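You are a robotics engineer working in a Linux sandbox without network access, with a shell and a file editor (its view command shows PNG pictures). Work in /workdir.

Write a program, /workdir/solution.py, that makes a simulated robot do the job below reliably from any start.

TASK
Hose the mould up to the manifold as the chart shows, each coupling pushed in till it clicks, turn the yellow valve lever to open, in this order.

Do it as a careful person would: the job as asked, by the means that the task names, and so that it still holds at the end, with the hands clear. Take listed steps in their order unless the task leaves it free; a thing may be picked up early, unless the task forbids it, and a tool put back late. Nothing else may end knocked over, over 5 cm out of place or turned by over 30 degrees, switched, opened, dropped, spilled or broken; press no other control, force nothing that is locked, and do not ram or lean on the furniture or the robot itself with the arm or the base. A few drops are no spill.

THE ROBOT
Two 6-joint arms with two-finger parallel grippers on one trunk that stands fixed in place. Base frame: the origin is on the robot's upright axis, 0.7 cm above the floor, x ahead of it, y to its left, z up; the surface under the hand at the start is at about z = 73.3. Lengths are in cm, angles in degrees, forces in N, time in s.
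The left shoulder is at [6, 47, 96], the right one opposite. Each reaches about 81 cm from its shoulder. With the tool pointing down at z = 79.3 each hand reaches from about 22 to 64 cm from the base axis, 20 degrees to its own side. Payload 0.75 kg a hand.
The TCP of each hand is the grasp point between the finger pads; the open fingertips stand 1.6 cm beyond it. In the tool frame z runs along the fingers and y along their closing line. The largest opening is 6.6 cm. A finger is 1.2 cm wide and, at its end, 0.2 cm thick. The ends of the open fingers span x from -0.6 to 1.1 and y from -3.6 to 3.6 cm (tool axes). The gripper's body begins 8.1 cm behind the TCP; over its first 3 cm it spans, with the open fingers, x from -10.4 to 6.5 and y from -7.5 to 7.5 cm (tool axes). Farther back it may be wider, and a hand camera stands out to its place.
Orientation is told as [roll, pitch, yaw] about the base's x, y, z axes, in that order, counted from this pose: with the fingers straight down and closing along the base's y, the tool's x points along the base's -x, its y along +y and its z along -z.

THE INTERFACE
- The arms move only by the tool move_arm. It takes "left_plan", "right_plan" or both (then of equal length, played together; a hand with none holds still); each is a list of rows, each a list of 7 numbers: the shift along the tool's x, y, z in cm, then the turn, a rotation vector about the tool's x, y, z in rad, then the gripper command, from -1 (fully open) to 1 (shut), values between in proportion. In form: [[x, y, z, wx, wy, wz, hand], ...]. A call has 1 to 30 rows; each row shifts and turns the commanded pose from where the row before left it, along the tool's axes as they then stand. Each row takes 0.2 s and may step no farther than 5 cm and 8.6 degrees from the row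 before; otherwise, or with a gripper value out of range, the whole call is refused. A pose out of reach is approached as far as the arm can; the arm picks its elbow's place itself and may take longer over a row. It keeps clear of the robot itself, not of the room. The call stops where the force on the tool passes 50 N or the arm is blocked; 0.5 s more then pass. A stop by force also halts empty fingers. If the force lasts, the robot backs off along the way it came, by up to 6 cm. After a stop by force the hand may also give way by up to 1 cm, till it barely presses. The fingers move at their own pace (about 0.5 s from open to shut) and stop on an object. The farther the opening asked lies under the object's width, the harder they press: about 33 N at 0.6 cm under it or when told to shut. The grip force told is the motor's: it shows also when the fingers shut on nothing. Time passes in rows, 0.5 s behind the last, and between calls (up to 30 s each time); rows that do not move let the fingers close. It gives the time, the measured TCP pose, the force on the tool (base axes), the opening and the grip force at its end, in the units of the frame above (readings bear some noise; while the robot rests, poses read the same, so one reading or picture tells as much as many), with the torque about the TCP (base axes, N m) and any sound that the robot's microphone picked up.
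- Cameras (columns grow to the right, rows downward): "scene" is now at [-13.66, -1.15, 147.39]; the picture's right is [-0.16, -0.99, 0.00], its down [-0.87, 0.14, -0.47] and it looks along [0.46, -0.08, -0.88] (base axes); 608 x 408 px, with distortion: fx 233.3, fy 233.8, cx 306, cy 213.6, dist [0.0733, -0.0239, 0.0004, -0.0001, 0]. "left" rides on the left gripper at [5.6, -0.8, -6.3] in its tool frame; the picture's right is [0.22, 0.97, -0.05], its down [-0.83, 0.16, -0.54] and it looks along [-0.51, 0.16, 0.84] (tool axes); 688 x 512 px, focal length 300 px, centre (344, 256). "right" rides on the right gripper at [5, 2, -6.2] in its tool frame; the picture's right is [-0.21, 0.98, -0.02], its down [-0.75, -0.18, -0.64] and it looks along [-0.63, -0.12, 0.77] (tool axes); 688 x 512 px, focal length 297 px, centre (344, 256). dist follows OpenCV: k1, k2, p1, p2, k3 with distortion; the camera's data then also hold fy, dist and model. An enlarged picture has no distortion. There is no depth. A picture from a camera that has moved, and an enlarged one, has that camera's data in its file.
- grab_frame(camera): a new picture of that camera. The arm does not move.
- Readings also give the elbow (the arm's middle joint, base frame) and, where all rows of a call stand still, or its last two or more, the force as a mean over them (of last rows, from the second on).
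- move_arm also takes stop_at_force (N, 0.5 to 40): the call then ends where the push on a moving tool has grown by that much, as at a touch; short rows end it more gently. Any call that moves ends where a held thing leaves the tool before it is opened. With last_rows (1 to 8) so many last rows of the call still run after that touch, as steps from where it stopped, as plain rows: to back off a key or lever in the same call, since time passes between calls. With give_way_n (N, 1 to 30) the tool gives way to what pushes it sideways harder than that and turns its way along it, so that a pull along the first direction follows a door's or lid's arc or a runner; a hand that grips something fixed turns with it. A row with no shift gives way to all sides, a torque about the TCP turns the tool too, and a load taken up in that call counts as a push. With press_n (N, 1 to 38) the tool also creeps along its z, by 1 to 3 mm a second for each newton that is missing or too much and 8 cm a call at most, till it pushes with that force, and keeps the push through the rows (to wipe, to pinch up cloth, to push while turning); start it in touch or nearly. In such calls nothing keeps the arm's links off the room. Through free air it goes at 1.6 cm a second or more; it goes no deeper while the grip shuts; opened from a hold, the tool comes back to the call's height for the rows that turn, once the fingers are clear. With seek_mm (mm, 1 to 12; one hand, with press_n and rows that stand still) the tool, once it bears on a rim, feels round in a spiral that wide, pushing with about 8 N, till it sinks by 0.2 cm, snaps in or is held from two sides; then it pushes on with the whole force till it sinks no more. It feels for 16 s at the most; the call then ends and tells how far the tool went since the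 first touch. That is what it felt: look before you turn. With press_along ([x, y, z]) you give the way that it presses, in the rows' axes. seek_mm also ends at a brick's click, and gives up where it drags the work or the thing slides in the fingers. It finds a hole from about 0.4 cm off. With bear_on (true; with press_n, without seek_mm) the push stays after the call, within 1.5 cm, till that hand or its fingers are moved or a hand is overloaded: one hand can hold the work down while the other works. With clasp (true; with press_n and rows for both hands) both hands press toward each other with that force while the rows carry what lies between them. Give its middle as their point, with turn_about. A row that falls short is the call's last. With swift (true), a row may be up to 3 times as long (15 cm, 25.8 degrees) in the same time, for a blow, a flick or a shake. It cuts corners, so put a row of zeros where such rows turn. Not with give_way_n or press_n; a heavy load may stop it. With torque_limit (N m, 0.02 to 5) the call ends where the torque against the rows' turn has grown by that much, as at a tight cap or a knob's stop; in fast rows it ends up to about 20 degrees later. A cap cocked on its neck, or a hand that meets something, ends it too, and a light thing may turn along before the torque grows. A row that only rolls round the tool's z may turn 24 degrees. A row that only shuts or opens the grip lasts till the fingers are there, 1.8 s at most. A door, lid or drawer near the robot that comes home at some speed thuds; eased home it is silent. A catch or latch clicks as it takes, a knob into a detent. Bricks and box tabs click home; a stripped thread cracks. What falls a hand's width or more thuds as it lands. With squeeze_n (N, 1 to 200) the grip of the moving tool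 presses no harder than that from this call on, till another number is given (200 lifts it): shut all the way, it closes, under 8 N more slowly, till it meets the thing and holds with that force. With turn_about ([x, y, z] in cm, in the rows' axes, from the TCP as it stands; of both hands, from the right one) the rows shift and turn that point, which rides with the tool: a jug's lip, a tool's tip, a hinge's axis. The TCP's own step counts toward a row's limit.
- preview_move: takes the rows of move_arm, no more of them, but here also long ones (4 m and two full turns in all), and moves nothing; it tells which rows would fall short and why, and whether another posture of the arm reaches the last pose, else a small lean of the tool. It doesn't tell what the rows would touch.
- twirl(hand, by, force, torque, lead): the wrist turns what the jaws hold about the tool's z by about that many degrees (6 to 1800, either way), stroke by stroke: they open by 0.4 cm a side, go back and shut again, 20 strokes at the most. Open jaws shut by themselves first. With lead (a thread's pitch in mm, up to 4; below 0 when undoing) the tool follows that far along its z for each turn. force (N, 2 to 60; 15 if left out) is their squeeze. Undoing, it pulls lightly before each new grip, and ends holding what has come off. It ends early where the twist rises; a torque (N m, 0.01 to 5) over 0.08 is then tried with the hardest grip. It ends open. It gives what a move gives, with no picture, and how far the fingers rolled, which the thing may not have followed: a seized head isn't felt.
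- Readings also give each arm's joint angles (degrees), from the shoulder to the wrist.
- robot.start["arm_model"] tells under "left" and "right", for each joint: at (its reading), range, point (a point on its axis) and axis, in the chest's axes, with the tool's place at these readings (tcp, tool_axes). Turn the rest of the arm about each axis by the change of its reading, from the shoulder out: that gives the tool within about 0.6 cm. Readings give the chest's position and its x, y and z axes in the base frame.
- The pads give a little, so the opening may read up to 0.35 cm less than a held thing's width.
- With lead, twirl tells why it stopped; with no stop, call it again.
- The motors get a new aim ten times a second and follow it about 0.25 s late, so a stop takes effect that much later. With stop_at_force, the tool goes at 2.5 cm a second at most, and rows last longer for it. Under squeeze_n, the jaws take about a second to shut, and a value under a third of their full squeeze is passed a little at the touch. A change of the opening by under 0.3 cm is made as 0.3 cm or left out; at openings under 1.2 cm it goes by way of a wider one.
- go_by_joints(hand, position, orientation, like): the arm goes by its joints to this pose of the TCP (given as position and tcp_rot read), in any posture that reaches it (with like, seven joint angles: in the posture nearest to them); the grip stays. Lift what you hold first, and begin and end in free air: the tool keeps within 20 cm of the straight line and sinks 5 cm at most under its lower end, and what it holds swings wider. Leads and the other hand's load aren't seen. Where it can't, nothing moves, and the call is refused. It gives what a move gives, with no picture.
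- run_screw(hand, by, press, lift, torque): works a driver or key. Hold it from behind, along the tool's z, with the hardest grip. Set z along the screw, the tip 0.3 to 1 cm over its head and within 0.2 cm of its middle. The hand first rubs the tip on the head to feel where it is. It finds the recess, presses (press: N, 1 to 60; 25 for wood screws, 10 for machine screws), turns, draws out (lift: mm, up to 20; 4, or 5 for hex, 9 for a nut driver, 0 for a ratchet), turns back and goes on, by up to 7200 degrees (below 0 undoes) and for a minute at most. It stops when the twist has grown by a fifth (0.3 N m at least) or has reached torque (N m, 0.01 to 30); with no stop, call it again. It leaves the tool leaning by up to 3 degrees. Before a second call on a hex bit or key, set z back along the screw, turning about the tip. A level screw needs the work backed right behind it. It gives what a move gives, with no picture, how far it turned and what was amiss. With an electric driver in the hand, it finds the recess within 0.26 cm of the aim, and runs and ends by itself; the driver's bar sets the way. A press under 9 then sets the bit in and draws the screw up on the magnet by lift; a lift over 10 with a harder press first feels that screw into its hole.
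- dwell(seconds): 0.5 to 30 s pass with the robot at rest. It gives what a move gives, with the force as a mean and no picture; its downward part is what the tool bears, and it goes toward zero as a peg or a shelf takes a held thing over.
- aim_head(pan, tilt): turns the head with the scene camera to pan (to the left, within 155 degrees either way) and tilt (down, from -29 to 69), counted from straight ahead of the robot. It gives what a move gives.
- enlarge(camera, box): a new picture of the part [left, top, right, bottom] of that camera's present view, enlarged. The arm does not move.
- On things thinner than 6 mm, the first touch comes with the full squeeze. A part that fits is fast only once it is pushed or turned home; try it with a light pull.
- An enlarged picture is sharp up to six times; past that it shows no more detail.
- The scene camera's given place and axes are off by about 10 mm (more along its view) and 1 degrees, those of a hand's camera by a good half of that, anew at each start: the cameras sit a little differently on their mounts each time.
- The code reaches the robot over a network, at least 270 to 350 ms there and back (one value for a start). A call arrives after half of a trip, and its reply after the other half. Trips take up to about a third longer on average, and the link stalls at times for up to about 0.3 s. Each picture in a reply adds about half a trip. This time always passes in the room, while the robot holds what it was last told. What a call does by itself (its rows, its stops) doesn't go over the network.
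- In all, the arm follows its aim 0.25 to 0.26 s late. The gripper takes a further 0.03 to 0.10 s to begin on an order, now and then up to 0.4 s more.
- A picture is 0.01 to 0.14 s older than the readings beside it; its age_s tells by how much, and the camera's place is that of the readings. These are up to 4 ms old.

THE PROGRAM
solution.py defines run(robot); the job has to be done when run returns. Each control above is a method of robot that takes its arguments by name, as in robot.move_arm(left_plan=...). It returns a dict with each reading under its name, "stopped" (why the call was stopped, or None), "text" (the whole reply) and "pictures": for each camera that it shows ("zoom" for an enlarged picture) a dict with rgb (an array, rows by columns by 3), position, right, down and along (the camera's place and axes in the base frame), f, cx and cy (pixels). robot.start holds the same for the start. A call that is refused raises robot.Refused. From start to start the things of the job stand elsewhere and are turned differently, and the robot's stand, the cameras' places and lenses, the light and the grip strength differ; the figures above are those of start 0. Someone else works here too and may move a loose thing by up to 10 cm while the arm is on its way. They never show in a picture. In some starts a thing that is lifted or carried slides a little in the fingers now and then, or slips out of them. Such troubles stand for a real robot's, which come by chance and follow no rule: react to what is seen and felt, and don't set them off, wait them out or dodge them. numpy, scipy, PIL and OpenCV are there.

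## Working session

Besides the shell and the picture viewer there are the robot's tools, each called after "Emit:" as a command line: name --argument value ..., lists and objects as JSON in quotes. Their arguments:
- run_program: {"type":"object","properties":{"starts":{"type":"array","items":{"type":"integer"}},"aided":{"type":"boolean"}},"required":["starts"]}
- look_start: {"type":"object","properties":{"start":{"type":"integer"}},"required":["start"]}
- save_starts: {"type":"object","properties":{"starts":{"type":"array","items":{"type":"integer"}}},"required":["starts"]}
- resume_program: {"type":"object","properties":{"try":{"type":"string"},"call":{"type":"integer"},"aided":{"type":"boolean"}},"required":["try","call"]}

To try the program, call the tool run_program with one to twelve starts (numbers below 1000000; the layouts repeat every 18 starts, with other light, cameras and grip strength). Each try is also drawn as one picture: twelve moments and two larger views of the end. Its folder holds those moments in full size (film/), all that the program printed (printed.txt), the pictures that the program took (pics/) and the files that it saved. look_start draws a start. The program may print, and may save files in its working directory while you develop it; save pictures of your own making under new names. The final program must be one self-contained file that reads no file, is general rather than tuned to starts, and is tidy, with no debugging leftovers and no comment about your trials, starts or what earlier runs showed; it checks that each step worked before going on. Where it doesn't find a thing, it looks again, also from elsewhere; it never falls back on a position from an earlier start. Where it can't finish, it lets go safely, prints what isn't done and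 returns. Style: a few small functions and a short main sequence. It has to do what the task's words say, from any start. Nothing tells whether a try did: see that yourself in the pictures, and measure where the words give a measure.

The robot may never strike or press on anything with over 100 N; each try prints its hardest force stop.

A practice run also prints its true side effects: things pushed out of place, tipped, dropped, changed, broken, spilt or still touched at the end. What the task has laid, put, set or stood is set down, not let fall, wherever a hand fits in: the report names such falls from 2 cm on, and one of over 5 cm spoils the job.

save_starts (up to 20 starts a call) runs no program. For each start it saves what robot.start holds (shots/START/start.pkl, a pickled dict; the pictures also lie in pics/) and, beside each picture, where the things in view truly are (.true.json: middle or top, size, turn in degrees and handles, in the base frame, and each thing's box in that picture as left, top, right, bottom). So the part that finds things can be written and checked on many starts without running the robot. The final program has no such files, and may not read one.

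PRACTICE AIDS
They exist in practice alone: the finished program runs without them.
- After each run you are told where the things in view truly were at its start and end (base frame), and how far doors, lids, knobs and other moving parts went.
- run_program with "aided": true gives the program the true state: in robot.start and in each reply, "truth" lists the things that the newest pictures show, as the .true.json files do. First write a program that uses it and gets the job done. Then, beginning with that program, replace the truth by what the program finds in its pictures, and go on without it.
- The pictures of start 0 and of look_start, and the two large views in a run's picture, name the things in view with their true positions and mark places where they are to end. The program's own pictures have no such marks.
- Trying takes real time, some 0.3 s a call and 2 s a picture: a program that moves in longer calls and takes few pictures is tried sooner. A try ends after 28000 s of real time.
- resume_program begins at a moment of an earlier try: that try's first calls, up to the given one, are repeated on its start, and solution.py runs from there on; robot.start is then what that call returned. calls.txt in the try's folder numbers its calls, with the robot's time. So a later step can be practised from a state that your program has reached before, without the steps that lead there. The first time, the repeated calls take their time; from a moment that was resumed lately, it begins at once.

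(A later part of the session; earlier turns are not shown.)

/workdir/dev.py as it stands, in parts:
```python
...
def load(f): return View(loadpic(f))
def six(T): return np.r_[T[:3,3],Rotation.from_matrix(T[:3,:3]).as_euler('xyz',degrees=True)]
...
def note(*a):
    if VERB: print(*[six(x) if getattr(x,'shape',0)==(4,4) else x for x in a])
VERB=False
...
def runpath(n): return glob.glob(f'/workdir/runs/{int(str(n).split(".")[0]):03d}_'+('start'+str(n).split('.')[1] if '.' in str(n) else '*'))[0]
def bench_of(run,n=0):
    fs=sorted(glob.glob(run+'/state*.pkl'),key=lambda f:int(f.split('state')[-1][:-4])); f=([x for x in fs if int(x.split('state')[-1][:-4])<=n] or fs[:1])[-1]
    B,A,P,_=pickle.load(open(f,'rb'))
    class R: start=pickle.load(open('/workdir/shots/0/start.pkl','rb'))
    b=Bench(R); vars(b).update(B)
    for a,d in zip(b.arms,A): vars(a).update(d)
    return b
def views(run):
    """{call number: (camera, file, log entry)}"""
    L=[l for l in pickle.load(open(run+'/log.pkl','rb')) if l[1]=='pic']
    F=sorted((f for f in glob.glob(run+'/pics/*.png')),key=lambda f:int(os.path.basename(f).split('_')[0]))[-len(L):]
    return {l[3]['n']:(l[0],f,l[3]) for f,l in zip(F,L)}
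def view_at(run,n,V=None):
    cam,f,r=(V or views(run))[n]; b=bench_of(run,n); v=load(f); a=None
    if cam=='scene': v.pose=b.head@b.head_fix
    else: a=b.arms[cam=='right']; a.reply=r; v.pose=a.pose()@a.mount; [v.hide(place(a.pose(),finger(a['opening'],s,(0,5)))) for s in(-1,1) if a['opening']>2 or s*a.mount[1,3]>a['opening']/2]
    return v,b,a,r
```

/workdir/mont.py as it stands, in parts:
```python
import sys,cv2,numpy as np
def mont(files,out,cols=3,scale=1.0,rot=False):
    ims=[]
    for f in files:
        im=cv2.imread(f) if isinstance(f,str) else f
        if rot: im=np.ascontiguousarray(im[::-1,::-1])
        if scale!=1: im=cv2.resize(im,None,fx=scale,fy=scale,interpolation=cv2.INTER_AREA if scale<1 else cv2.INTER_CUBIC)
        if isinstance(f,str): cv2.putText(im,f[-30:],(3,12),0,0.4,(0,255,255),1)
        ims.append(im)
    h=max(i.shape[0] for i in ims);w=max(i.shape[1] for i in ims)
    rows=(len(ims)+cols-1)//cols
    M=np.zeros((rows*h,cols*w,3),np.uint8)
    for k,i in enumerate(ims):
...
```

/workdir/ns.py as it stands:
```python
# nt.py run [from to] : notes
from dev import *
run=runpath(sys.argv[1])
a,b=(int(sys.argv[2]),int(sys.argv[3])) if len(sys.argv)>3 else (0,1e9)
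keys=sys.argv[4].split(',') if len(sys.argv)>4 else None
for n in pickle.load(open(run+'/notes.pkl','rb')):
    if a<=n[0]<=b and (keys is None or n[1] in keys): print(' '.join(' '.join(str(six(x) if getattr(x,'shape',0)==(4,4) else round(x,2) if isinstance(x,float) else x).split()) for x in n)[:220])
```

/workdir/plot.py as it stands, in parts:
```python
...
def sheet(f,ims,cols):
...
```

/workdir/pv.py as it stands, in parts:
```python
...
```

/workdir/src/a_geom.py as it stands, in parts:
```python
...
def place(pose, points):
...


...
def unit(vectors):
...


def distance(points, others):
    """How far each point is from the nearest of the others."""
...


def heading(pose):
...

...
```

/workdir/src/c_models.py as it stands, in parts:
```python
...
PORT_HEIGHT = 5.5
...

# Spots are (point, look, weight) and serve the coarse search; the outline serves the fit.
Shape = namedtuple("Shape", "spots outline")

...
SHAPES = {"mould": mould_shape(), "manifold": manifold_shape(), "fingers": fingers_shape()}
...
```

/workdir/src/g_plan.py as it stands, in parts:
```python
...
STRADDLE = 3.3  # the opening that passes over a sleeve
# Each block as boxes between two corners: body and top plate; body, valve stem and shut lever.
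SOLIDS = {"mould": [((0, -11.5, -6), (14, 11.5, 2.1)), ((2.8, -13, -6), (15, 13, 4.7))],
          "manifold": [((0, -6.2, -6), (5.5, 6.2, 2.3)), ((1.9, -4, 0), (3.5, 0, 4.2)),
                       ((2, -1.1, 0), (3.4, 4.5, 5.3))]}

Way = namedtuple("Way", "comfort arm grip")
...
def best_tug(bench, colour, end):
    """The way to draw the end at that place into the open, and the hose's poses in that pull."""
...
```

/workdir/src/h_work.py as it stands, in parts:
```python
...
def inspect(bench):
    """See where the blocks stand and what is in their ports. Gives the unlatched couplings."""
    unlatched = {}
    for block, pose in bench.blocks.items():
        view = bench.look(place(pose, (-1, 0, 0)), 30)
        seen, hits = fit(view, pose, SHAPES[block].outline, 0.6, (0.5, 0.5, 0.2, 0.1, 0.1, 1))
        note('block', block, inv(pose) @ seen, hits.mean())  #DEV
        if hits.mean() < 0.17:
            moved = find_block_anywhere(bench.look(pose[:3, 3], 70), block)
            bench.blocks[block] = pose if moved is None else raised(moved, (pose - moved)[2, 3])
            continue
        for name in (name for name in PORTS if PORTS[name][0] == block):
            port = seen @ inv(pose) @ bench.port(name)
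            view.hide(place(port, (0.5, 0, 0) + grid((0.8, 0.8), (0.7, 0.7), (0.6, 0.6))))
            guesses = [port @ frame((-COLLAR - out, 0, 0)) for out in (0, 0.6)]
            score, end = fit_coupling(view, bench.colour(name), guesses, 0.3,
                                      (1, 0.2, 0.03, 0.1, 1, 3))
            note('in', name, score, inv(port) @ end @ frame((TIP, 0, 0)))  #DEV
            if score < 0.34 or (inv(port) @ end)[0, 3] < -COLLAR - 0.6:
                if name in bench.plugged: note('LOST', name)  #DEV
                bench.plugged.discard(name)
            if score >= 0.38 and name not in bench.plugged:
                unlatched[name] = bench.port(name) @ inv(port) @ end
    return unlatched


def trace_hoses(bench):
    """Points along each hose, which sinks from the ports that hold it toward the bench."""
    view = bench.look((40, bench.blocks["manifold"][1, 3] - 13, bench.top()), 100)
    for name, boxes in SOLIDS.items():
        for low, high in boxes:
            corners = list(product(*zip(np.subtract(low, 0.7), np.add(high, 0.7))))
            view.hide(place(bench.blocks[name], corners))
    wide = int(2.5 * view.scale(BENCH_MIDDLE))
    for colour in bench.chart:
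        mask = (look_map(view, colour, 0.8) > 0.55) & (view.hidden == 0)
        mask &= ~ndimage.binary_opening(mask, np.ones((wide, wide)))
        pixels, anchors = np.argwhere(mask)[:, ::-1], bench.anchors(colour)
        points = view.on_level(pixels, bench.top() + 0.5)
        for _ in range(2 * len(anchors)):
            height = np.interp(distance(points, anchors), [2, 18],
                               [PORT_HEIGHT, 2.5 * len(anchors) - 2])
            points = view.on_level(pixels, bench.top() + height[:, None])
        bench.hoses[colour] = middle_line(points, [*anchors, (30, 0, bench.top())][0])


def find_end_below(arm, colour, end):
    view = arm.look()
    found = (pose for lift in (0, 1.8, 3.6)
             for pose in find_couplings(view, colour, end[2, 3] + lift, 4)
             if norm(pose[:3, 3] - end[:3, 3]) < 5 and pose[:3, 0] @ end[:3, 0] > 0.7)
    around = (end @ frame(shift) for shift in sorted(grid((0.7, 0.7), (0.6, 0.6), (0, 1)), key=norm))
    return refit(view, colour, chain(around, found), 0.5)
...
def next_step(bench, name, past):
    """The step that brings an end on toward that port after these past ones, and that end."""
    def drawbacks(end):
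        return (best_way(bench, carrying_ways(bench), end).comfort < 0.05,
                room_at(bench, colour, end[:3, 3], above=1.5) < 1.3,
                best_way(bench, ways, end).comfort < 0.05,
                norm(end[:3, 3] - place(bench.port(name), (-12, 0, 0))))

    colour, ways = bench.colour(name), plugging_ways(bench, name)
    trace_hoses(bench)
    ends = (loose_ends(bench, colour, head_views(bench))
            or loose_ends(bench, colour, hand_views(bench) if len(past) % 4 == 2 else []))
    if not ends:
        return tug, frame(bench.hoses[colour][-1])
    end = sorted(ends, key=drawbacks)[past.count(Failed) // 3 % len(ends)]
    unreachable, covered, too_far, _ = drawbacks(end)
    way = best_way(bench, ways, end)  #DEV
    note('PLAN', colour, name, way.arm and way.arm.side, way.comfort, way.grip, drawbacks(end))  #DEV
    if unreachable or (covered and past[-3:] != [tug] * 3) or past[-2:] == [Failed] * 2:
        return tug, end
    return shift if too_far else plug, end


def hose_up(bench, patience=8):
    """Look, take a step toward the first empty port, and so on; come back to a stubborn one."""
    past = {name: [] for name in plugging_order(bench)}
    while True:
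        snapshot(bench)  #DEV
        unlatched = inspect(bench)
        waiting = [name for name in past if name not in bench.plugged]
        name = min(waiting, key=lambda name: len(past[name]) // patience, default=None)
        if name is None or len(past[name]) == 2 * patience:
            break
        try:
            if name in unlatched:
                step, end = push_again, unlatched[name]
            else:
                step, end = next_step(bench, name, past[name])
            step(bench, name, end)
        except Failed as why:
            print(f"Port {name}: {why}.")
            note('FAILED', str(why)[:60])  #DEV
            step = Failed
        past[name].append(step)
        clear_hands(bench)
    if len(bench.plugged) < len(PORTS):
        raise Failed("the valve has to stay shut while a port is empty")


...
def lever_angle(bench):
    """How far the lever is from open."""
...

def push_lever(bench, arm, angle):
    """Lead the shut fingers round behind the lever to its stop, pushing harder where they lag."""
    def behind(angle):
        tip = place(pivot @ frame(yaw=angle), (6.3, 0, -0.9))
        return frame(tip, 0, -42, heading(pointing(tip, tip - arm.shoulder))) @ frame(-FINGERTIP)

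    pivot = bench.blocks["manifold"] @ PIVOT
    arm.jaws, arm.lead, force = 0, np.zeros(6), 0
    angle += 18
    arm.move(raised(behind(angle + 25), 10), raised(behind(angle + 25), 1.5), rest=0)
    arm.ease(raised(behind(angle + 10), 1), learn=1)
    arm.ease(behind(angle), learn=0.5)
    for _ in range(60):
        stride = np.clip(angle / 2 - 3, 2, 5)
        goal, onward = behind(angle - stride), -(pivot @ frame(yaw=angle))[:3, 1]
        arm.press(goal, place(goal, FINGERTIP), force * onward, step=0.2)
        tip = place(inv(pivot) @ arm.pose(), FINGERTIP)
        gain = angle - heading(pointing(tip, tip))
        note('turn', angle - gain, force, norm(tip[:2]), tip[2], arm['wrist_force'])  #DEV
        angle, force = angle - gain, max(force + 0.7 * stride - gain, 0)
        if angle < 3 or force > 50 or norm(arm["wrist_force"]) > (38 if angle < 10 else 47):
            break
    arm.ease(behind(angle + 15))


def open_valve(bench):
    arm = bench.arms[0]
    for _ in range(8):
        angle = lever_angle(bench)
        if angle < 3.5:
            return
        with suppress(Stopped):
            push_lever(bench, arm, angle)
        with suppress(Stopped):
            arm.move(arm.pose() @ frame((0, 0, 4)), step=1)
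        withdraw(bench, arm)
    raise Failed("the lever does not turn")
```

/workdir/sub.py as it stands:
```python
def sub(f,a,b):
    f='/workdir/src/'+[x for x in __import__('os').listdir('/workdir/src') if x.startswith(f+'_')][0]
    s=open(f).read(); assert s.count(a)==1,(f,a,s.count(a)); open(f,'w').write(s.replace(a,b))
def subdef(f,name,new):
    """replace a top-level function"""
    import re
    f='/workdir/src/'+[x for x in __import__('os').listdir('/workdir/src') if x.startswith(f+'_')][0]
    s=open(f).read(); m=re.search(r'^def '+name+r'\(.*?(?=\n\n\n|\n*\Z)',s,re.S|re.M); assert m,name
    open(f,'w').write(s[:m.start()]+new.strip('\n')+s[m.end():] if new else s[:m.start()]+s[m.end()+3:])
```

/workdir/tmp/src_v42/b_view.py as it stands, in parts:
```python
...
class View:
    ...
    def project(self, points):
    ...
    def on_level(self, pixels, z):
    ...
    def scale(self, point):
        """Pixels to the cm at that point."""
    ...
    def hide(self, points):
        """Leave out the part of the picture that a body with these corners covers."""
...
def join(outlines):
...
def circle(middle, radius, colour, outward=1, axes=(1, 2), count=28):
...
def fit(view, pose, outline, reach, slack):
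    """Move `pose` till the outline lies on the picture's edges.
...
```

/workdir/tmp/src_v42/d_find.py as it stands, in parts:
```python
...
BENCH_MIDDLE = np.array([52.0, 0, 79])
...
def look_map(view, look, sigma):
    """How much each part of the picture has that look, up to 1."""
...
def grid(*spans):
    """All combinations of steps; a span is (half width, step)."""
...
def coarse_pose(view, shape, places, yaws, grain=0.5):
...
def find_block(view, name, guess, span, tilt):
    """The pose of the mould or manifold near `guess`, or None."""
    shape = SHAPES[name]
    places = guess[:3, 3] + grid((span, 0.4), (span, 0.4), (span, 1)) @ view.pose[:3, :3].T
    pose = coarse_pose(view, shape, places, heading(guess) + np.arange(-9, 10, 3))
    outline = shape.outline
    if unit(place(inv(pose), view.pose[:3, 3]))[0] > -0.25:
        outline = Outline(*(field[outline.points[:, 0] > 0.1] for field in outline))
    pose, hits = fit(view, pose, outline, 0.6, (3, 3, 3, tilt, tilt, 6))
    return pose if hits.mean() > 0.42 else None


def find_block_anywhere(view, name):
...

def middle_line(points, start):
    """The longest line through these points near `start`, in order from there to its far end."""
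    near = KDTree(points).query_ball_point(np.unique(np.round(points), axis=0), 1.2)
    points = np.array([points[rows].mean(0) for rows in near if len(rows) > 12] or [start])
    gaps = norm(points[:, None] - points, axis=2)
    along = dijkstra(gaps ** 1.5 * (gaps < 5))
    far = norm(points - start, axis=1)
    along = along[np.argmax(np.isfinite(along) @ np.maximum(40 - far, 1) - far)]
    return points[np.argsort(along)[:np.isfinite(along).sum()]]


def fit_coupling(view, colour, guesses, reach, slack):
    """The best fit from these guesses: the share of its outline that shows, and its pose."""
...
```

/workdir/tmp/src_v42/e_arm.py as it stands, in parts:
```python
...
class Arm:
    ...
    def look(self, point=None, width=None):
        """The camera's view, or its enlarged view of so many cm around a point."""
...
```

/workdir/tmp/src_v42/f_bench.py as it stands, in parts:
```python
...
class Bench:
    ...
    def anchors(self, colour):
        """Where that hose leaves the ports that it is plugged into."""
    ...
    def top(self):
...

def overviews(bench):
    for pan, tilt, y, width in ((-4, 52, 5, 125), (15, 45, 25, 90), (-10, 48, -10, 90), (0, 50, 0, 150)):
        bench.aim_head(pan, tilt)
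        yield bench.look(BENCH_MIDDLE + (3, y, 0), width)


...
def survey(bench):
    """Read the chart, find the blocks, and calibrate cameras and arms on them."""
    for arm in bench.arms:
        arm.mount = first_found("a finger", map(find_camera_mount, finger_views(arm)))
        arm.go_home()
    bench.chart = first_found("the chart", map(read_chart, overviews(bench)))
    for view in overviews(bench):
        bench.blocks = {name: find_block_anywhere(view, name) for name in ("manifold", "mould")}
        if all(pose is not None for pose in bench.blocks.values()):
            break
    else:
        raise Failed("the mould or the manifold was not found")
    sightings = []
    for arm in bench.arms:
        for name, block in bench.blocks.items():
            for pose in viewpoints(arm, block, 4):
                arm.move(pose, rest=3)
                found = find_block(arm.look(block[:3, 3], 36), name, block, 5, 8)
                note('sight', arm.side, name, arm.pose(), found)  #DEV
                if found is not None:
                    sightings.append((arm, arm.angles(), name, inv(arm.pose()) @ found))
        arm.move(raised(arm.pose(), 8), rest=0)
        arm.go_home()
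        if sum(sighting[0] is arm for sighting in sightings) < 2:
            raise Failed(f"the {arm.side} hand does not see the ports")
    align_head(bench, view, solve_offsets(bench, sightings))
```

View /workdir/tmp/m.png

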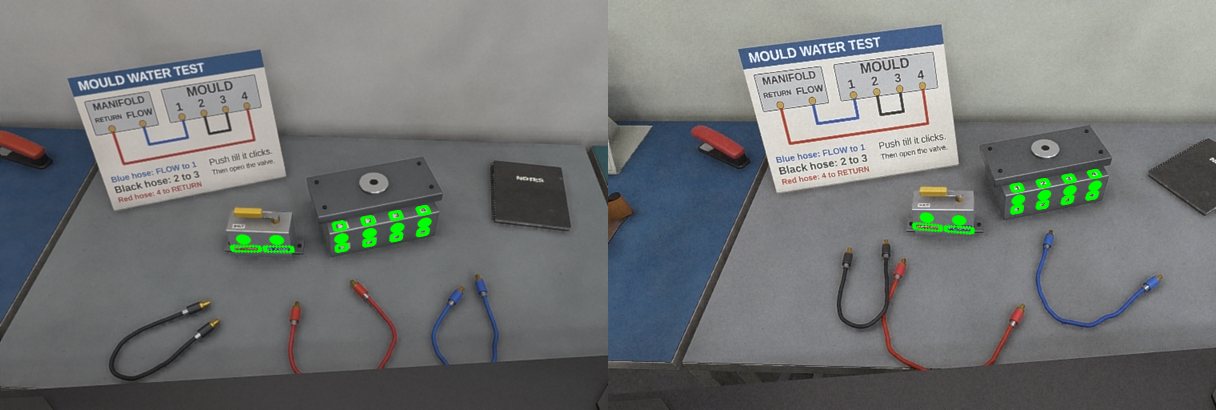

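```bash
cd /workdir; cat > t32.py <<'EOF'
from dev import *
for run in sorted(glob.glob('runs/050_*')):
    V=views(run); n=[k for k in V if V[k][0]=='scene' and k<20]; v=load(V[n[-1]][1]); out=[]
    places = BENCH_MIDDLE + grid((28, 0.7), (45, 0.7), (0, 1))
    for name in ('manifold','mould'):
        g=coarse_pose(v, SHAPES[name], places, range(-115, 116, 5), grain=0.6); shape=SHAPES[name]
        pl = g[:3, 3] + grid((1, 0.4), (1, 0.4), (1, 1)) @ v.pose[:3, :3].T
        pose = coarse_pose(v, shape, pl, heading(g) + np.arange(-9, 10, 3))
        pose, hits = fit(v, pose, shape.outline, 0.6, (3, 3, 3, 1, 1, 6)); out.append((round(hits.mean(),2),{str(c):round(float(hits[shape.outline.colours==c].mean()),2) for c in set(shape.outline.colours)}))
    print(run[-2:],n,*out)
EOF
python t32.py | sed 's/np.float64//g'; python ns.py 50.48 226 275 ends,PLAN,SHIFT | cut -c1-200; rm -f tmp/m.png; python pv.py 50.48 2 0.9 229 243
```

```text
36 [8, 9, 11, 12] ((0.5), {'red': 0.97, 'blue': 0.81, 'black': 1.0, 'brass': 0.02}) ((0.64), {'black': 1.0, 'brass': 0.08, 'white': 0.98})
37 [8, 9, 11, 12] ((0.46), {'red': 0.88, 'blue': 0.72, 'black': 1.0, 'brass': 0.0}) ((0.6), {'black': 1.0, 'brass': 0.0, 'white': 0.96})
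38 [8, 9, 11, 12] ((0.49), {'red': 0.91, 'blue': 0.84, 'black': 1.0, 'brass': 0.01}) ((0.62), {'black': 1.0, 'brass': 0.06, 'white': 0.95})
39 [8, 9, 11, 12] ((0.4), {'red': 0.56, 'blue': 0.56, 'black': 1.0, 'brass': 0.0}) ((0.6), {'black': 1.0, 'brass': 0.0, 'white': 0.95})
40 [10, 11, 13, 14] ((0.47), {'red': 0.94, 'blue': 0.75, 'black': 1.0, 'brass': 0.0}) ((0.61), {'black': 1.0, 'brass': 0.0, 'white': 0.97})
41 [8, 9, 11, 12] ((0.47), {'red': 0.84, 'blue': 0.78, 'black': 1.0, 'brass': 0.01}) ((0.62), {'black': 1.0, 'brass': 0.0, 'white': 0.99})
43 [8, 9, 11, 12] ((0.44), {'red': 0.84, 'blue': 0.56, 'black': 1.0, 'brass': 0.0}) ((0.6), {'black': 0.88, 'brass': 0.0, 'white': 0.99})
45 [8, 9, 11, 12] ((0.39), {'red': 0.66, 'blue': 0.44, 'black': 1.0, 'brass': 0.0}) ((0.61), {'black': 1.0, 'brass': 0.0, 'white': 0.97})
48 [8, 9, 11, 12] ((0.45), {'red': 0.84, 'blue': 0.66, 'black': 1.0, 'brass': 0.0}) ((0.58), {'black': 0.85, 'brass': 0.0, 'white': 0.96})
49 [8, 9, 11, 12] ((0.53), {'red': 0.91, 'blue': 0.88, 'black': 1.0, 'brass': 0.09}) ((0.62), {'black': 1.0, 'brass': 0.0, 'white': 0.99})
50 [8, 9, 11, 12] ((0.47), {'red': 0.94, 'blue': 0.75, 'black': 1.0, 'brass': 0.0}) ((0.65), {'black': 1.0, 'brass': 0.1, 'white': 0.97})
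52 [8, 9, 11, 12] ((0.47), {'red': 0.97, 'blue': 0.72, 'black': 1.0, 'brass': 0.0}) ((0.61), {'black': 1.0, 'brass': 0.0, 'white': 0.97})
230 ends blue [ 42.45 -14.39 75.55 0.03 3.91 -34.99] ([42.3, -14.6, 75.8], 145.0, 91) ([49.2, -0.7, 80.5], -7.0, 90)
230 PLAN blue 1 right 1.0 [-0.4 0. -0.85 0. 16. 0. ] (False, np.True_, np.False_, np.float64(8.500546793441128))
230 SHIFT blue TUG left [-0.4 0. -0.85 0. 22. 0. ] [ 42.45 -14.39 75.55 0.03 3.91 -34.99] [ 32.45 -7.4 75.89 0. 0. -53.8 ] [ 37.45 1.26 75.89 0. 0. -53.8 ]
247 ends blue ([41.1, -10.2, 75.8], -76.0, 90) ([49.2, -0.7, 80.5], -7.0, 90)
247 ends blue ([41.1, -10.2, 75.8], -76.0, 90) ([49.2, -0.7, 80.5], -7.0, 90)
251 ends blue [ 41.75 -9.79 75.14 -1.14 -5.49 -84.49] ([41.1, -10.2, 75.8], -76.0, 90) ([49.2, -0.7, 80.5], -7.0, 90)
251 PLAN blue 1 right 0.81 [-0.4 0. -0.85 0. 10. 0. ] (False, np.True_, np.False_, np.float64(6.0467845540693075))
258 ends blue ([41.1, -10.2, 75.8], -76.0, 90) ([49.2, -0.7, 80.5], -7.0, 90)
258 ends blue ([41.1, -10.2, 75.8], -76.0, 90) ([49.2, -0.7, 80.5], -7.0, 90)
265 ends blue ([41.1, -10.2, 75.8], -76.0, 90) ([49.2, -0.7, 80.5], -7.0, 90)
265 ends blue ([41.1, -10.2, 75.8], -76.0, 90) ([49.2, -0.7, 80.5], -7.0, 90)
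272 ends blue ([41.1, -10.2, 75.8], -76.0, 90) ([49.2, -0.7, 80.5], -7.0, 90)
272 ends blue ([41.1, -10.2, 75.8], -76.0, 90) ([49.2, -0.7, 80.5], -7.0, 90)
```

View /workdir/tmp/m.png

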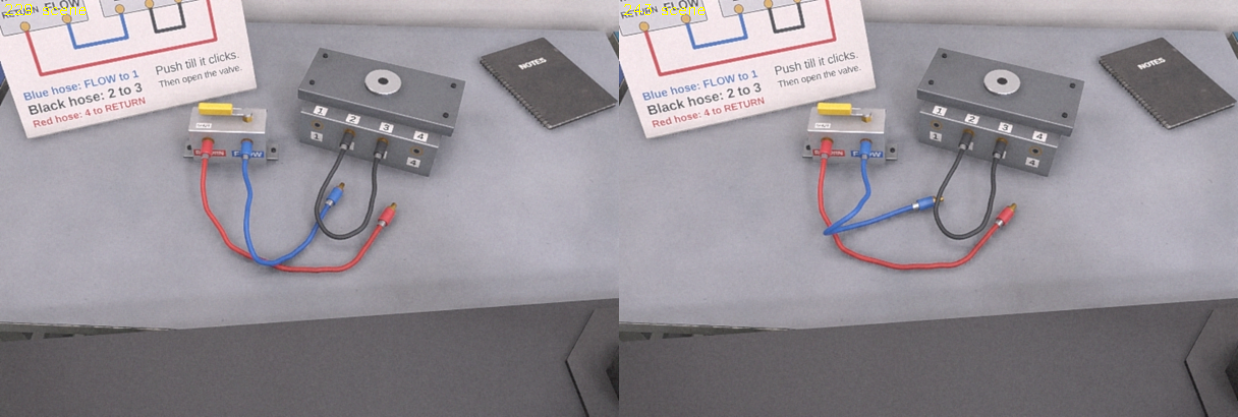

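```bash
cd /workdir; cat t5.py | head -30; cat > t33.py <<'EOF'
from dev import *
run=runpath(sys.argv[1]); b=bench_of(run,int(sys.argv[2])); c=sys.argv[3]
own=b.hoses[c]; print((own[::3]-[0,0,b.top()]).round(1).tolist()); print(b.anchors(c))
EOF
python t33.py 50.48 251 blue
```

```text
from t2 import *
from plot import sheet
S=4.0
def P(p): return (int((42-p[1])*S),int((76-p[0])*S))
C={'red':(0,0,220),'blue':(220,60,0),'black':(0,0,0)}
def topview(b,E,title='',hoses=()):
    im=np.full((int(58*S),int(92*S),3),235,np.uint8)
    for n in SOLIDS:
        lo,hi=SOLIDS[n][0]; c=place(b.blocks[n],[(lo[0],lo[1],0),(hi[0],lo[1],0),(hi[0],hi[1],0),(lo[0],hi[1],0)])
        cv2.fillPoly(im,[np.array([P(p) for p in c])],(150,150,150))
    for n,c in zip(PORTS,['red','blue','blue','black','black','red']): cv2.line(im,P(b.port(n)[:3,3]),P(place(b.port(n),(-5,0,0))),C[c],1,cv2.LINE_AA)
    for c in E:
        for e in E[c]: cv2.arrowedLine(im,P(place(e,(-3,0,0))),P(place(e,(3,0,0))),C[c],3,cv2.LINE_AA,0,.3)
    for h in hoses:
        p=np.array(h['corners']); i=np.argsort(p[:,0]); a,bb=sorted(i[2:],key=lambda k:p[k,1]); c,d=sorted(i[:2],key=lambda k:p[k,1])
        cv2.polylines(im,[np.array([P(p[k]) for k in(a,c,d,bb)])],False,C[h['name'].split()[0]],1,cv2.LINE_AA)
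    for a in b.arms: cv2.circle(im,P(a.shoulder),int(60*S),(0,160,0),1,cv2.LINE_AA)
    cv2.putText(im,title,(3,14),0,.5,(0,0,0),1); cv2.rectangle(im,(0,0),im.shape[1::-1],(0,0,0)); return im
if __name__=='__main__':
    sheet('tmp/m.png',[topview(*mk(s),str(s),[t for t in truth(s) if t['name'].endswith(' hose')]) for s in range(18)],5)
[[44.2, -0.2, 5.5], [43.7, -0.5, 5.3], [42.0, -0.6, 4.7], [41.0, -0.6, 4.3], [40.4, -0.3, 4.1], [39.4, 0.6, 3.8], [38.6, 1.5, 3.4], [38.0, 2.1, 3.2], [36.9, 3.1, 2.8], [36.6, 0.9, 2.8], [36.8, 3.9, 2.7], [36.2, 4.1, 2.4], [36.3, 4.9, 2.4], [36.9, -1.0, 3.0], [37.2, -1.9, 3.0], [37.6, -3.1, 3.0], [38.2, -4.9, 3.0], [38.7, -6.1, 2.9], [39.2, -8.1, 2.6], [39.3, -9.1, 2.4], [39.5, -9.7, 2.3], [40.0, -10.0, 2.3], [40.0, -10.4, 2.2]]
[array([46.62, -0.33, 80.7 ])]
```

```bash
cd /workdir; python ns.py 50.43 275 999 turn,lever | tail -8;  python ns.py 50.49 343 999 turn,lever | awk 'NR%3==0 || /lever/' | cut -c1-80; python ns.py 50.49 205 242 SHIFT,pick,down,opening,ends | cut -c1-170
```

```text
299 turn 32.82 3.24 6.01 -1.02 [-25.3, 22.6, 6.6]
300 turn 26.93 1.32 5.98 -1.02 [-24.4, 22.2, 7.7]
301 turn 21.26 0 6.01 -1.04 [-26.2, 23.6, 9.6]
302 turn 16.65 0 6.42 -1.31 [-19.6, 18.2, 3.4]
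303 turn 13.08 0 6.44 -1.33 [-26.5, 25.4, 7.3]
304 turn 10.69 0 6.48 -1.35 [-28.0, 28.1, 7.7]
305 turn 9.52 0.09 6.49 -1.33 [-28.3, 28.3, 8.0]
312 lever 0.86 3.0
344 lever 0.99 92.0
349 turn 100.43 0 6.29 -0.94 [-8.2, 8.5, 2.4]
352 turn 94.88 2.74 5.95 -1.12 [-14.6, 10.3, 3.4]
355 turn 94.19 12.6 5.93 -1.12 [-17.3, 5.2, 3.3]
358 turn 91.62 22.02 6.04 -1.08 [-23.9, 6.7, 1.6]
361 turn 60.65 21.95 11.4 -0.08 [-6.2, 7.3, 1.8]
365 turn 47.88 1.46 8.7 -1.17 [-15.8, 19.0, 4.2]
368 turn 39.89 2.23 9.14 -0.91 [-12.8, 18.3, 4.6]
371 turn 23.64 0 6.59 -0.82 [-12.1, 11.7, 2.5]
374 turn 10.57 0 6.55 -1.18 [-15.4, 13.6, 1.9]
377 turn 5.2 0 6.58 -1.08 [-15.1, 14.9, 1.5]
386 lever 0.98 65.0
392 turn 69.77 0 6.31 -1.01 [-11.7, 8.8, 1.3]
395 turn 67.89 6.94 6.16 -1.67 [-18.9, 14.1, -0.2]
398 turn 66.04 15.04 6.15 -1.71 [-27.9, 17.1, -0.6]
401 turn 59.76 20.82 6.22 -1.74 [-28.1, 18.5, -2.0]
404 turn 50.11 21.99 6.37 -1.72 [-27.6, 23.0, -1.7]
407 turn 38.62 21.61 6.43 -1.72 [-24.0, 25.0, -1.4]
410 turn 30.27 22.44 6.47 -1.71 [-22.9, 27.8, -0.4]
413 turn 21.27 24.92 6.5 -1.7 [-20.4, 31.5, -2.1]
416 turn 12.0 25.13 6.44 -1.68 [-10.3, 25.4, -1.3]
419 turn 9.11 28.22 6.48 -1.61 [-19.3, 35.6, -1.2]
426 lever 0.87 2.0
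209 ends blue [ 39.66 -32.88 74.96 0.51 11.6 -42.94] ([40.7, -33.3, 74.7], 135.0, 90) ([45.8, -4.5, 79.4], -1.0, 90)
209 SHIFT blue TUG right [-0.4 0. -0.85 0. 28. 0. ] [ 39.66 -32.88 74.96 0.51 11.6 -42.94] [ 31.27 -19.03 75.1 0. 0. -92.78] [ 34.27 -13.83 75.1 0. 0. -92.78]
213 opening 0.36
223 ends blue [ 34.58 -22.91 74.71 -0.05 1.46 -39.84] ([35.4, -23.2, 74.7], 140.0, 92) ([45.8, -4.4, 79.4], -3.0, 90)
225 pick [ 34.53 -22.84 74.78 -0.05 1.4 -39.96]
227 pick [ 34.54 -22.79 74.94 -0.06 1.33 -40.24]
231 down [ 34.56 -22.79 74.96 -0.06 1.05 -40.3 ] [-0.42 0.44 0.77 0.03 -0. 0.01] [-3.6, 2.2, 18.1]
233 down [ 34.56 -22.79 74.96 -0.06 1.05 -40.3 ] [-0.29 0.43 0.67 0.02 -0. 0.01] [-6.2, -0.2, 22.2]
235 down [ 34.56 -22.79 74.96 -0.06 1.05 -40.3 ] [-0.16 0.42 0.6 0.02 0. 0.01] [-6.4, 0.7, 25.5]
237 down [ 34.56 -22.79 74.96 -0.06 1.05 -40.3 ] [ 0.28 -0.45 0.12 -0.02 -0.01 -0.02] [-8.5, -0.5, 32.7]
238 opening 1.91
```

```bash
cd /workdir; for s in 36 37 38 40 41 50 52; do python ns.py 50.$s 0 999 turn | tail -2 | tr '\n' '|'; echo; done; cat > tmp/ed.py <<'EOF'
from sub import *
subdef('d','find_block_anywhere','')
sub('d','    if unit(place(inv(pose), view.pose[:3, 3]))[0] > -0.25:','    if name == "mould" and unit(place(inv(pose), view.pose[:3, 3]))[0] > -0.25:')
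sub('f','''def overviews(bench):''','''def find_block_anywhere(bench, view, name):
    """Look closely at the likeliest places of a block in this view of the head camera."""
    places = BENCH_MIDDLE + grid((28, 0.7), (45, 0.7), (0, 1))
    for _ in range(3):
        guess = coarse_pose(view, SHAPES[name], places, range(-115, 116, 5), grain=0.6)
        pose = find_block(bench.look(guess[:3, 3], 40), name, guess, 1, 1)
        if pose is not None:
            return pose
        places = places[norm(places - guess[:3, 3], axis=1) > 4]
    return None


def overviews(bench):''')
sub('f','{name: find_block_anywhere(view, name) for name in ("manifold", "mould")}','{name: find_block_anywhere(bench, view, name) for name in SOLIDS}')
sub('g','''SOLIDS = {"mould": [((0, -11.5, -6), (14, 11.5, 2.1)), ((2.8, -13, -6), (15, 13, 4.7))],
          "manifold": [((0, -6.2, -6), (5.5, 6.2, 2.3)), ((1.9, -4, 0), (3.5, 0, 4.2)),
                       ((2, -1.1, 0), (3.4, 4.5, 5.3))]}
''','')
sub('g','''# Each block as boxes between two corners: body and top plate; body, valve stem and shut lever.
''','')
sub('c','''
# Spots are''','''# Each block as boxes between two corners: body, valve stem and shut lever; body and top plate.
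SOLIDS = {"manifold": [((0, -6.2, -6), (5.5, 6.2, 2.3)), ((1.9, -4, 0), (3.5, 0, 4.2)),
                       ((2, -1.1, 0), (3.4, 4.5, 5.3))],
          "mould": [((0, -11.5, -6), (14, 11.5, 2.1)), ((2.8, -13, -6), (15, 13, 4.7))]}

# Spots are''')
sub('h','find_block_anywhere(bench.look(pose[:3, 3], 70), block)','find_block_anywhere(bench, bench.look(pose[:3, 3], 70), block)')
subdef('d','middle_line','''
def middle_line(points, start):
    """The longest line through these points from near `start` on, and the lengths along it."""
    near = KDTree(points).query_ball_point(np.unique(np.round(points), axis=0), 1.2)
    points = np.array([points[rows].mean(0) for rows in near if len(rows) > 12] or [start])
    gaps = norm(points[:, None] - points, axis=2)
    along = dijkstra(gaps * np.maximum(1, gaps / 1.5) * (gaps < 5))
    far = norm(points - start, axis=1)
    along = along[np.argmax(np.isfinite(along) @ np.maximum(40 - far, 1) - far)]
    order = np.argsort(along)[:np.isfinite(along).sum()]
    return points[order], along[order]
''')
subdef('h','trace_hoses','''
def trace_hoses(bench):
    """Points along each hose, which sinks from the ports that hold it toward the bench."""
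    def hanging(pixels, free):
        height = np.interp(free, [2, 18], [PORT_HEIGHT, 2.5 * len(anchors) - 2])
        return view.on_level(pixels, bench.top() + height[:, None])

    view = bench.look((40, bench.blocks["manifold"][1, 3] - 13, bench.top()), 100)
    for name, boxes in SOLIDS.items():
        for low, high in boxes:
            corners = list(product(*zip(np.subtract(low, 0.7), np.add(high, 0.7))))
            view.hide(place(bench.blocks[name], corners))
    wide = int(2.5 * view.scale(BENCH_MIDDLE))
    for colour in bench.chart:
        mask = (look_map(view, colour, 0.8) > 0.55) & (view.hidden == 0)
        mask &= ~ndimage.binary_opening(mask, np.ones((wide, wide)))
        pixels, anchors = np.argwhere(mask)[:, ::-1], bench.anchors(colour)
        points = view.on_level(pixels, bench.top() + 0.5)
        for _ in range(2 * len(anchors)):
            points = hanging(pixels, distance(points, anchors))
        points, along = middle_line(points, [*anchors, (30, 0, bench.top())][0])
        if len(anchors) == 1:
            points = hanging(view.project(points), np.maximum(along - 3, distance(points, anchors)))
        note('hose', colour, along[-1])  #DEV
        bench.hoses[colour] = points
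''')
sub('h','''        try:
            if name in unlatched:
                step, end = push_again, unlatched[name]
            else:
                step, end = next_step(bench, name, past[name])
            step(bench, name, end)
''','''        step, end = push_again, unlatched.get(name)
        try:
            if end is None:
                step, end = next_step(bench, name, past[name])
            step(bench, name, end)
''')
sub('h','            step = Failed\n','            step = tug if step is tug else Failed\n')
sub('h','''    if unreachable or (covered and past[-3:] != [tug] * 3) or past[-2:] == [Failed] * 2:''','''    if unreachable or (covered and past[-3:] != [tug] * 3) or past[-2:] == [Failed] * 2:''')
sub('h','''        if angle < 3 or force > 50 or norm(arm["wrist_force"]) > (38 if angle < 10 else 47):
''','''        at_stop = angle < 3 or norm(arm["wrist_force"]) > (38 if angle < 8 else 46)
        if at_stop or force > 50 or norm(tip) > 8.5:
''')
sub('h','''    for _ in range(8):
        angle = lever_angle(bench)
        if angle < 3.5:''','''    for attempt in range(8):
        angle = lever_angle(bench)
        if angle < (1.5 if attempt < 2 else 3.5):''')
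EOF
PYTHONPATH=. python tmp/ed.py; cat > t33.py <<'EOF'
# t33.py run n colour : replay trace + best tug on the picture of call n
from dev import *
run=runpath(sys.argv[1]); v,b,_,r=view_at(run,int(sys.argv[2])); c=sys.argv[3]; VERB=True
import dev; dev.VERB=True
b.look=lambda *a:v; trace_hoses(b)
own=b.hoses[c]; print((own[::4]-[0,0,b.top()]).round(1).tolist())
w,h,g=best_tug(b,c,own[-1]); print(w.arm.side,w.comfort,six(h),six(g))
EOF
python t33.py 50.48 243 blue
```

```text
401 turn 8.27 11.14 6.18 -1.15 [-13.2, 17.0, 6.0]|402 turn 7.88 11.74 6.2 -1.16 [-26.5, 26.5, 6.9]|
391 turn 8.31 21.48 6.53 -1.21 [-17.5, 26.5, 2.8]|392 turn 8.31 22.87 6.53 -1.21 [-22.5, 32.2, 2.3]|
334 turn 8.92 10.32 6.63 -1.22 [-6.6, 17.7, 7.9]|335 turn 9.12 10.57 6.61 -1.2 [-25.8, 34.4, 4.5]|
351 turn 10.17 18.35 6.78 -1.45 [-14.2, 25.6, 2.5]|352 turn 8.65 19.32 6.76 -1.48 [-20.3, 32.3, 0.5]|
376 turn 8.47 6.73 6.25 -1.17 [-22.6, 26.5, 10.6]|377 turn 8.34 8.02 6.26 -1.18 [-24.3, 28.5, 11.7]|
450 turn 9.77 28.44 6.35 -1.39 [-15.5, 32.4, 3.6]|451 turn 9.65 29.85 6.36 -1.39 [-20.6, 36.2, 2.2]|
377 turn 6.25 28.2 6.51 -1.44 [-14.2, 29.0, 1.1]|378 turn 6.24 29.54 6.51 -1.44 [-21.0, 34.8, 0.6]|
hose blue 21.234084479694804
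hose black 27.9252060301991
hose red 46.112712091666225
[[44.3, -0.2, 5.4], [43.1, -0.5, 5.0], [41.2, -0.7, 4.4], [40.4, -0.3, 4.1], [39.0, 1.0, 3.6], [38.2, 2.0, 3.3], [36.6, 0.9, 2.9], [37.3, 3.7, 2.9], [36.7, -0.0, 2.9], [36.7, -0.8, 2.9], [36.4, 5.5, 2.3], [37.4, -2.9, 3.0], [38.7, -4.9, 2.4], [39.5, -6.7, 1.8], [40.5, -9.2, 1.0], [41.7, -9.5, 0.8], [41.9, -10.2, 0.6], [41.9, -10.7, 0.5]]
left 0.9100936444966043 [ 39.38  -6.2   75.89   0.     0.   -64.75] [ 39.38  -0.2   75.89   0.     0.   -64.75]
```

```bash
cd /workdir; cat > t34.py <<'EOF'
from dev import *
import dev
R={}
for run in sorted(glob.glob('runs/050_*')):
    N=pickle.load(open(run+'/notes.pkl','rb')); S=[n[0] for n in N if n[1]=='SNAP'][:-1]; V=views(run)
    for s in S[::2]:
        if s+3 not in V: continue
        v,b,_,r=view_at(run,s+3,V); b.look=lambda *a:v; L={}
        dev.note=lambda k,c,l:L.__setitem__(c,l)
        trace_hoses(b)
        for c in L: R.setdefault((c,len(b.anchors(c))),[]).append((round(L[c]),len(b.hoses[c])))
for k in sorted(R): print(k,' '.join(f'{a}/{n}' for a,n in R[k][:22]))
EOF
python t34.py
```

```text
('black', 0) 14/50 27/85 24/91 31/89 39/100 25/89 21/86 29/88 8/26 40/77
('black', 1) 34/75 34/73 36/77 36/100 35/67 39/80 35/82
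('black', 2) 30/69 30/66 30/64 30/64 30/64 21/100 23/24 35/48 28/55 29/57 27/51 27/51 22/102 30/63 30/62 30/61 30/61 32/69 31/71 32/69 32/69 21/84
('blue', 0) 35/99 35/98 35/98 35/101 23/100 23/98 23/98 35/103 42/101 42/101 42/103 33/87 33/89 29/93 29/92 29/91 8/22 8/22 15/40 33/88 33/87 33/87
('blue', 1) 37/88 32/88 39/86 34/82 21/69 21/69 21/69 21/69 23/70 13/70 13/70 13/69 13/70 35/86 38/91 37/85
('blue', 2) 31/71 0/3 31/69 31/68 31/68 3/7 29/65 28/63 33/73 33/73 11/30 34/72 32/76 32/76 33/76 33/74 33/76 31/74 31/72 3/16
('red', 0) 33/105 47/81 37/125 26/111 26/110 26/114 13/47 9/37 40/110 37/106 9/41 9/40 9/40 12/36 12/36 40/109 40/108 40/108 10/38 9/43 26/105 27/111
('red', 1) 43/102 43/103 43/102 43/98 44/95 43/104 43/101 43/98 45/93 43/99 47/96 46/98 44/103 19/42 44/97 44/98 53/93 46/97 46/97 46/96 46/99 43/101
('red', 2) 11/27 0/4 16/43 38/83 39/83 39/83 38/83 3/12
```

```bash
cd /workdir; cat > tmp/ed.py <<'EOF'
from sub import *
subdef('d','middle_line','''
def middle_line(points, start):
    """The longest line through these points near `start`, in order from there to its far end."""
    near = KDTree(points).query_ball_point(np.unique(np.round(points), axis=0), 1.2)
    points = np.array([points[rows].mean(0) for rows in near if len(rows) > 12] or [start])
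    gaps = norm(points[:, None] - points, axis=2)
    along = dijkstra(gaps ** 1.5 * (gaps < 5))
    far = norm(points - start, axis=1)
    along = along[np.argmax(np.isfinite(along) @ np.maximum(40 - far, 1) - far)]
    return points[np.argsort(along)[:np.isfinite(along).sum()]]
''')
sub('h','points, along = middle_line','points = middle_line')
sub('h','''            points = hanging(view.project(points), np.maximum(along - 3, distance(points, anchors)))
''','''            along = 0.43 * np.arange(len(points)) - 3
            points = hanging(view.project(points), np.maximum(along, distance(points, anchors)))
''')
sub('h',"note('hose', colour, along[-1])","note('hose', colour, len(points))")
sub('h','''        at_stop = angle < 3 or norm(arm["wrist_force"]) > (38 if angle < 8 else 46)''','''        at_stop = angle < 3 or norm(arm["wrist_force"]) > (firm if angle < 10 else 47)''')
sub('h','def push_lever(bench, arm, angle):','def push_lever(bench, arm, angle, firm):')
sub('h','            push_lever(bench, arm, angle)','            push_lever(bench, arm, angle, 38 if angle > 10 else 43)')
EOF
PYTHONPATH=. python tmp/ed.py; cat > t34.py <<'EOF'
from dev import *
from plot import sheet
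import dev
ims=[]
for run in sorted(glob.glob('runs/050_*')):
    N=pickle.load(open(run+'/notes.pkl','rb')); S=[n[0] for n in N if n[1]=='SNAP'][:-2]; V=views(run); shown=0
    for s in S:
        if s+3 not in V: continue
        v,b,_,r=view_at(run,s+3,V); b.look=lambda *a:v
        trace_hoses(b); bad={c:len(p) for c,p in b.hoses.items() if len(p)<(70 if c=='red' else 45)}
        if bad:
            print(run[-2:],s+3,bad,end='; ')
            if shown<1:
                shown+=1; im=np.clip(v.rgb[...,::-1],0,255).astype(np.uint8).copy()
                for c,P in b.hoses.items():
                    for p in v.project(P): cv2.circle(im,tuple(int(x) for x in p),1,{'red':(0,255,255),'blue':(255,255,0),'black':(0,255,0)}[c],-1)
                cv2.putText(im,f'{run[-2:]} {s+3}',(103,124),0,.5,(0,255,255),1); ims.append(im[100:360,100:540])
sheet('tmp/m.png',ims,3)
EOF
rm -f tmp/m.png; python t34.py
```

```text
36 229 {'blue': 29}; 37 166 {'black': 24}; 37 199 {'black': 24}; 38 51 {'red': 47}; 38 73 {'red': 38}; 38 109 {'red': 37}; 38 143 {'red': 37}; 41 49 {'red': 41}; 41 71 {'red': 38}; 41 106 {'red': 40}; 41 120 {'red': 40}; 41 156 {'red': 40}; 41 295 {'red': 42}; 41 309 {'red': 52}; 43 43 {'blue': 22, 'red': 36}; 43 65 {'blue': 22, 'red': 36}; 43 100 {'blue': 22, 'red': 36}; 43 133 {'blue': 22, 'red': 36}; 43 166 {'blue': 40}; 49 47 {'blue': 42, 'red': 38}; 49 69 {'blue': 42, 'red': 38}; 49 106 {'blue': 42, 'red': 43}; 49 138 {'blue': 41, 'red': 41}; 49 170 {'blue': 41}; 49 245 {'red': 45}; 49 309 {'red': 59}; 50 51 {'black': 26}; 50 71 {'black': 39}; 50 305 {'black': 44}; 50 375 {'red': 61}; 52 292 {'red': 61}; 
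```

View /workdir/tmp/m.png

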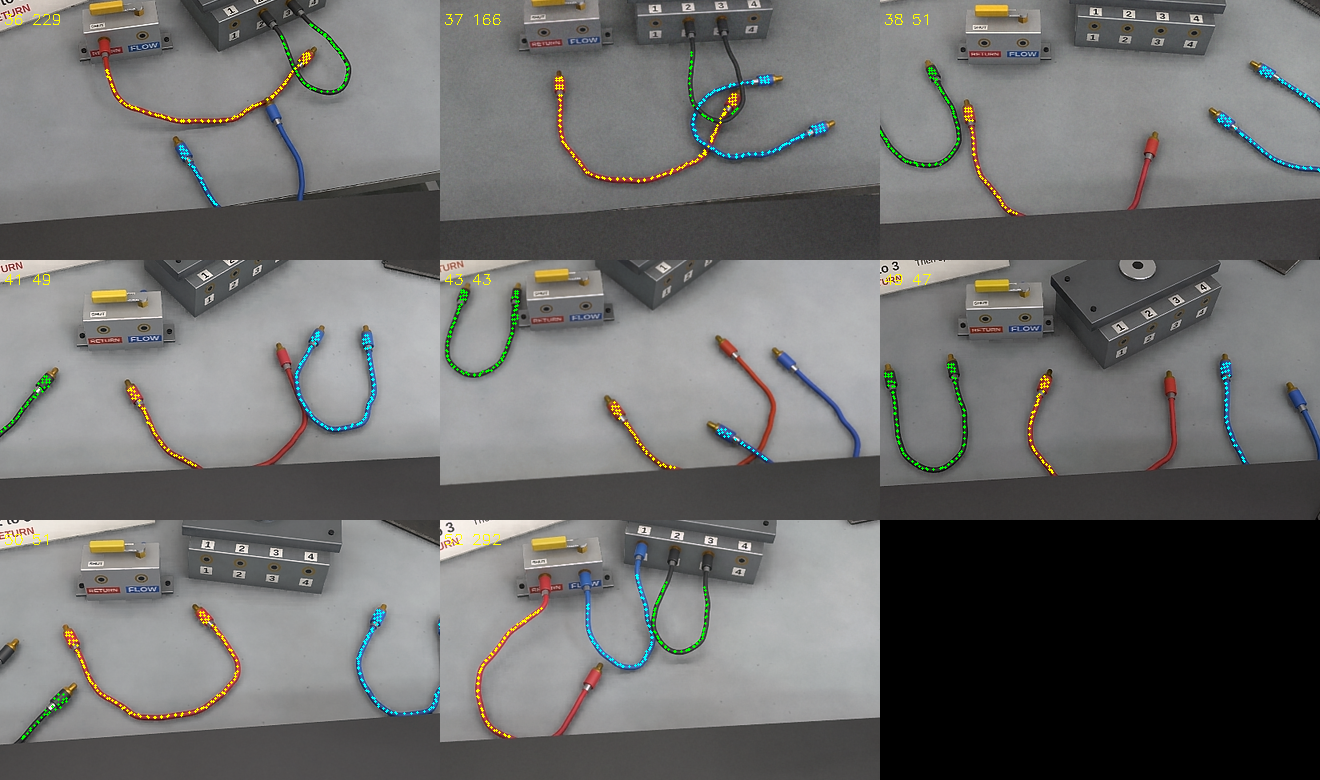

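```bash
cd /workdir && ls && wc -l src/* && cat build.sh final.sh m1.py
```

```text
ba0.py
ba1.py
ba2.py
ba3.py
ba3b.py
ba3c.py
ba4.py
base.py
build.sh
cal.py
cl.py
dev.py
devwrap.py
e1.py
e10.py
e2.py
e3.py
e4.py
e5.py
e6.py
e7.py
e8.py
e9.py
final.sh
fl.py
idk.py
jl.py
jl2.py
kin.py
m1.py
m2.py
m3.py
m4.py
m5.py
m6.py
m7.py
m8.py
mont.py
ns.py
pics
plot.py
pv.py
runs
shots
solution.py
src
st.py
start0
su.py
sub.py
sv.py
t1.py
t10.py
t11.py
t12.py
t13.py
t14.py
t15.py
t16.py
t17.py
t18.py
t19.py
t2.py
t20.py
t21.py
t22.py
t23.py
t24.py
t25.py
t26.py
t27.py
t28.py
t29.py
t3.py
t30.py
t31.py
t32.py
t33.py
t34.py
t4.py
t5.py
t6.py
t7.py
t8.py
t9.py
tab.py
tmp
   89 src/a_geom.py
  148 src/b_view.py
  117 src/c_models.py
  150 src/d_find.py
  175 src/e_arm.py
  148 src/f_bench.py
  190 src/g_plan.py
  419 src/h_work.py
   15 src/z_main.py
 1451 total
#!/bin/bash
cat src/[a-y]_*.py $1 devwrap.py > solution.py
if [ -n "$2" ]; then echo "_STATE='$(base64 -w0 $2)'" >> solution.py; fi
python -c "import ast;ast.parse(open('solution.py').read())"
#!/bin/bash
cat src/[a-z]_*.py | grep -v '#DEV' > solution.py
python -c "import ast;ast.parse(open('solution.py').read())"; awk 'length>100{print FILENAME": "FNR": long"}' solution.py; wc -l solution.py


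def run(robot):
    bench = restored(robot)
    try:
        if bench is None:
            bench = Bench(robot); survey(bench)
        hose_up(bench)
        snapshot(bench)
        open_valve(bench)
    except Failed as why: print(why)
    bench.look((48,-5,75),70)
```

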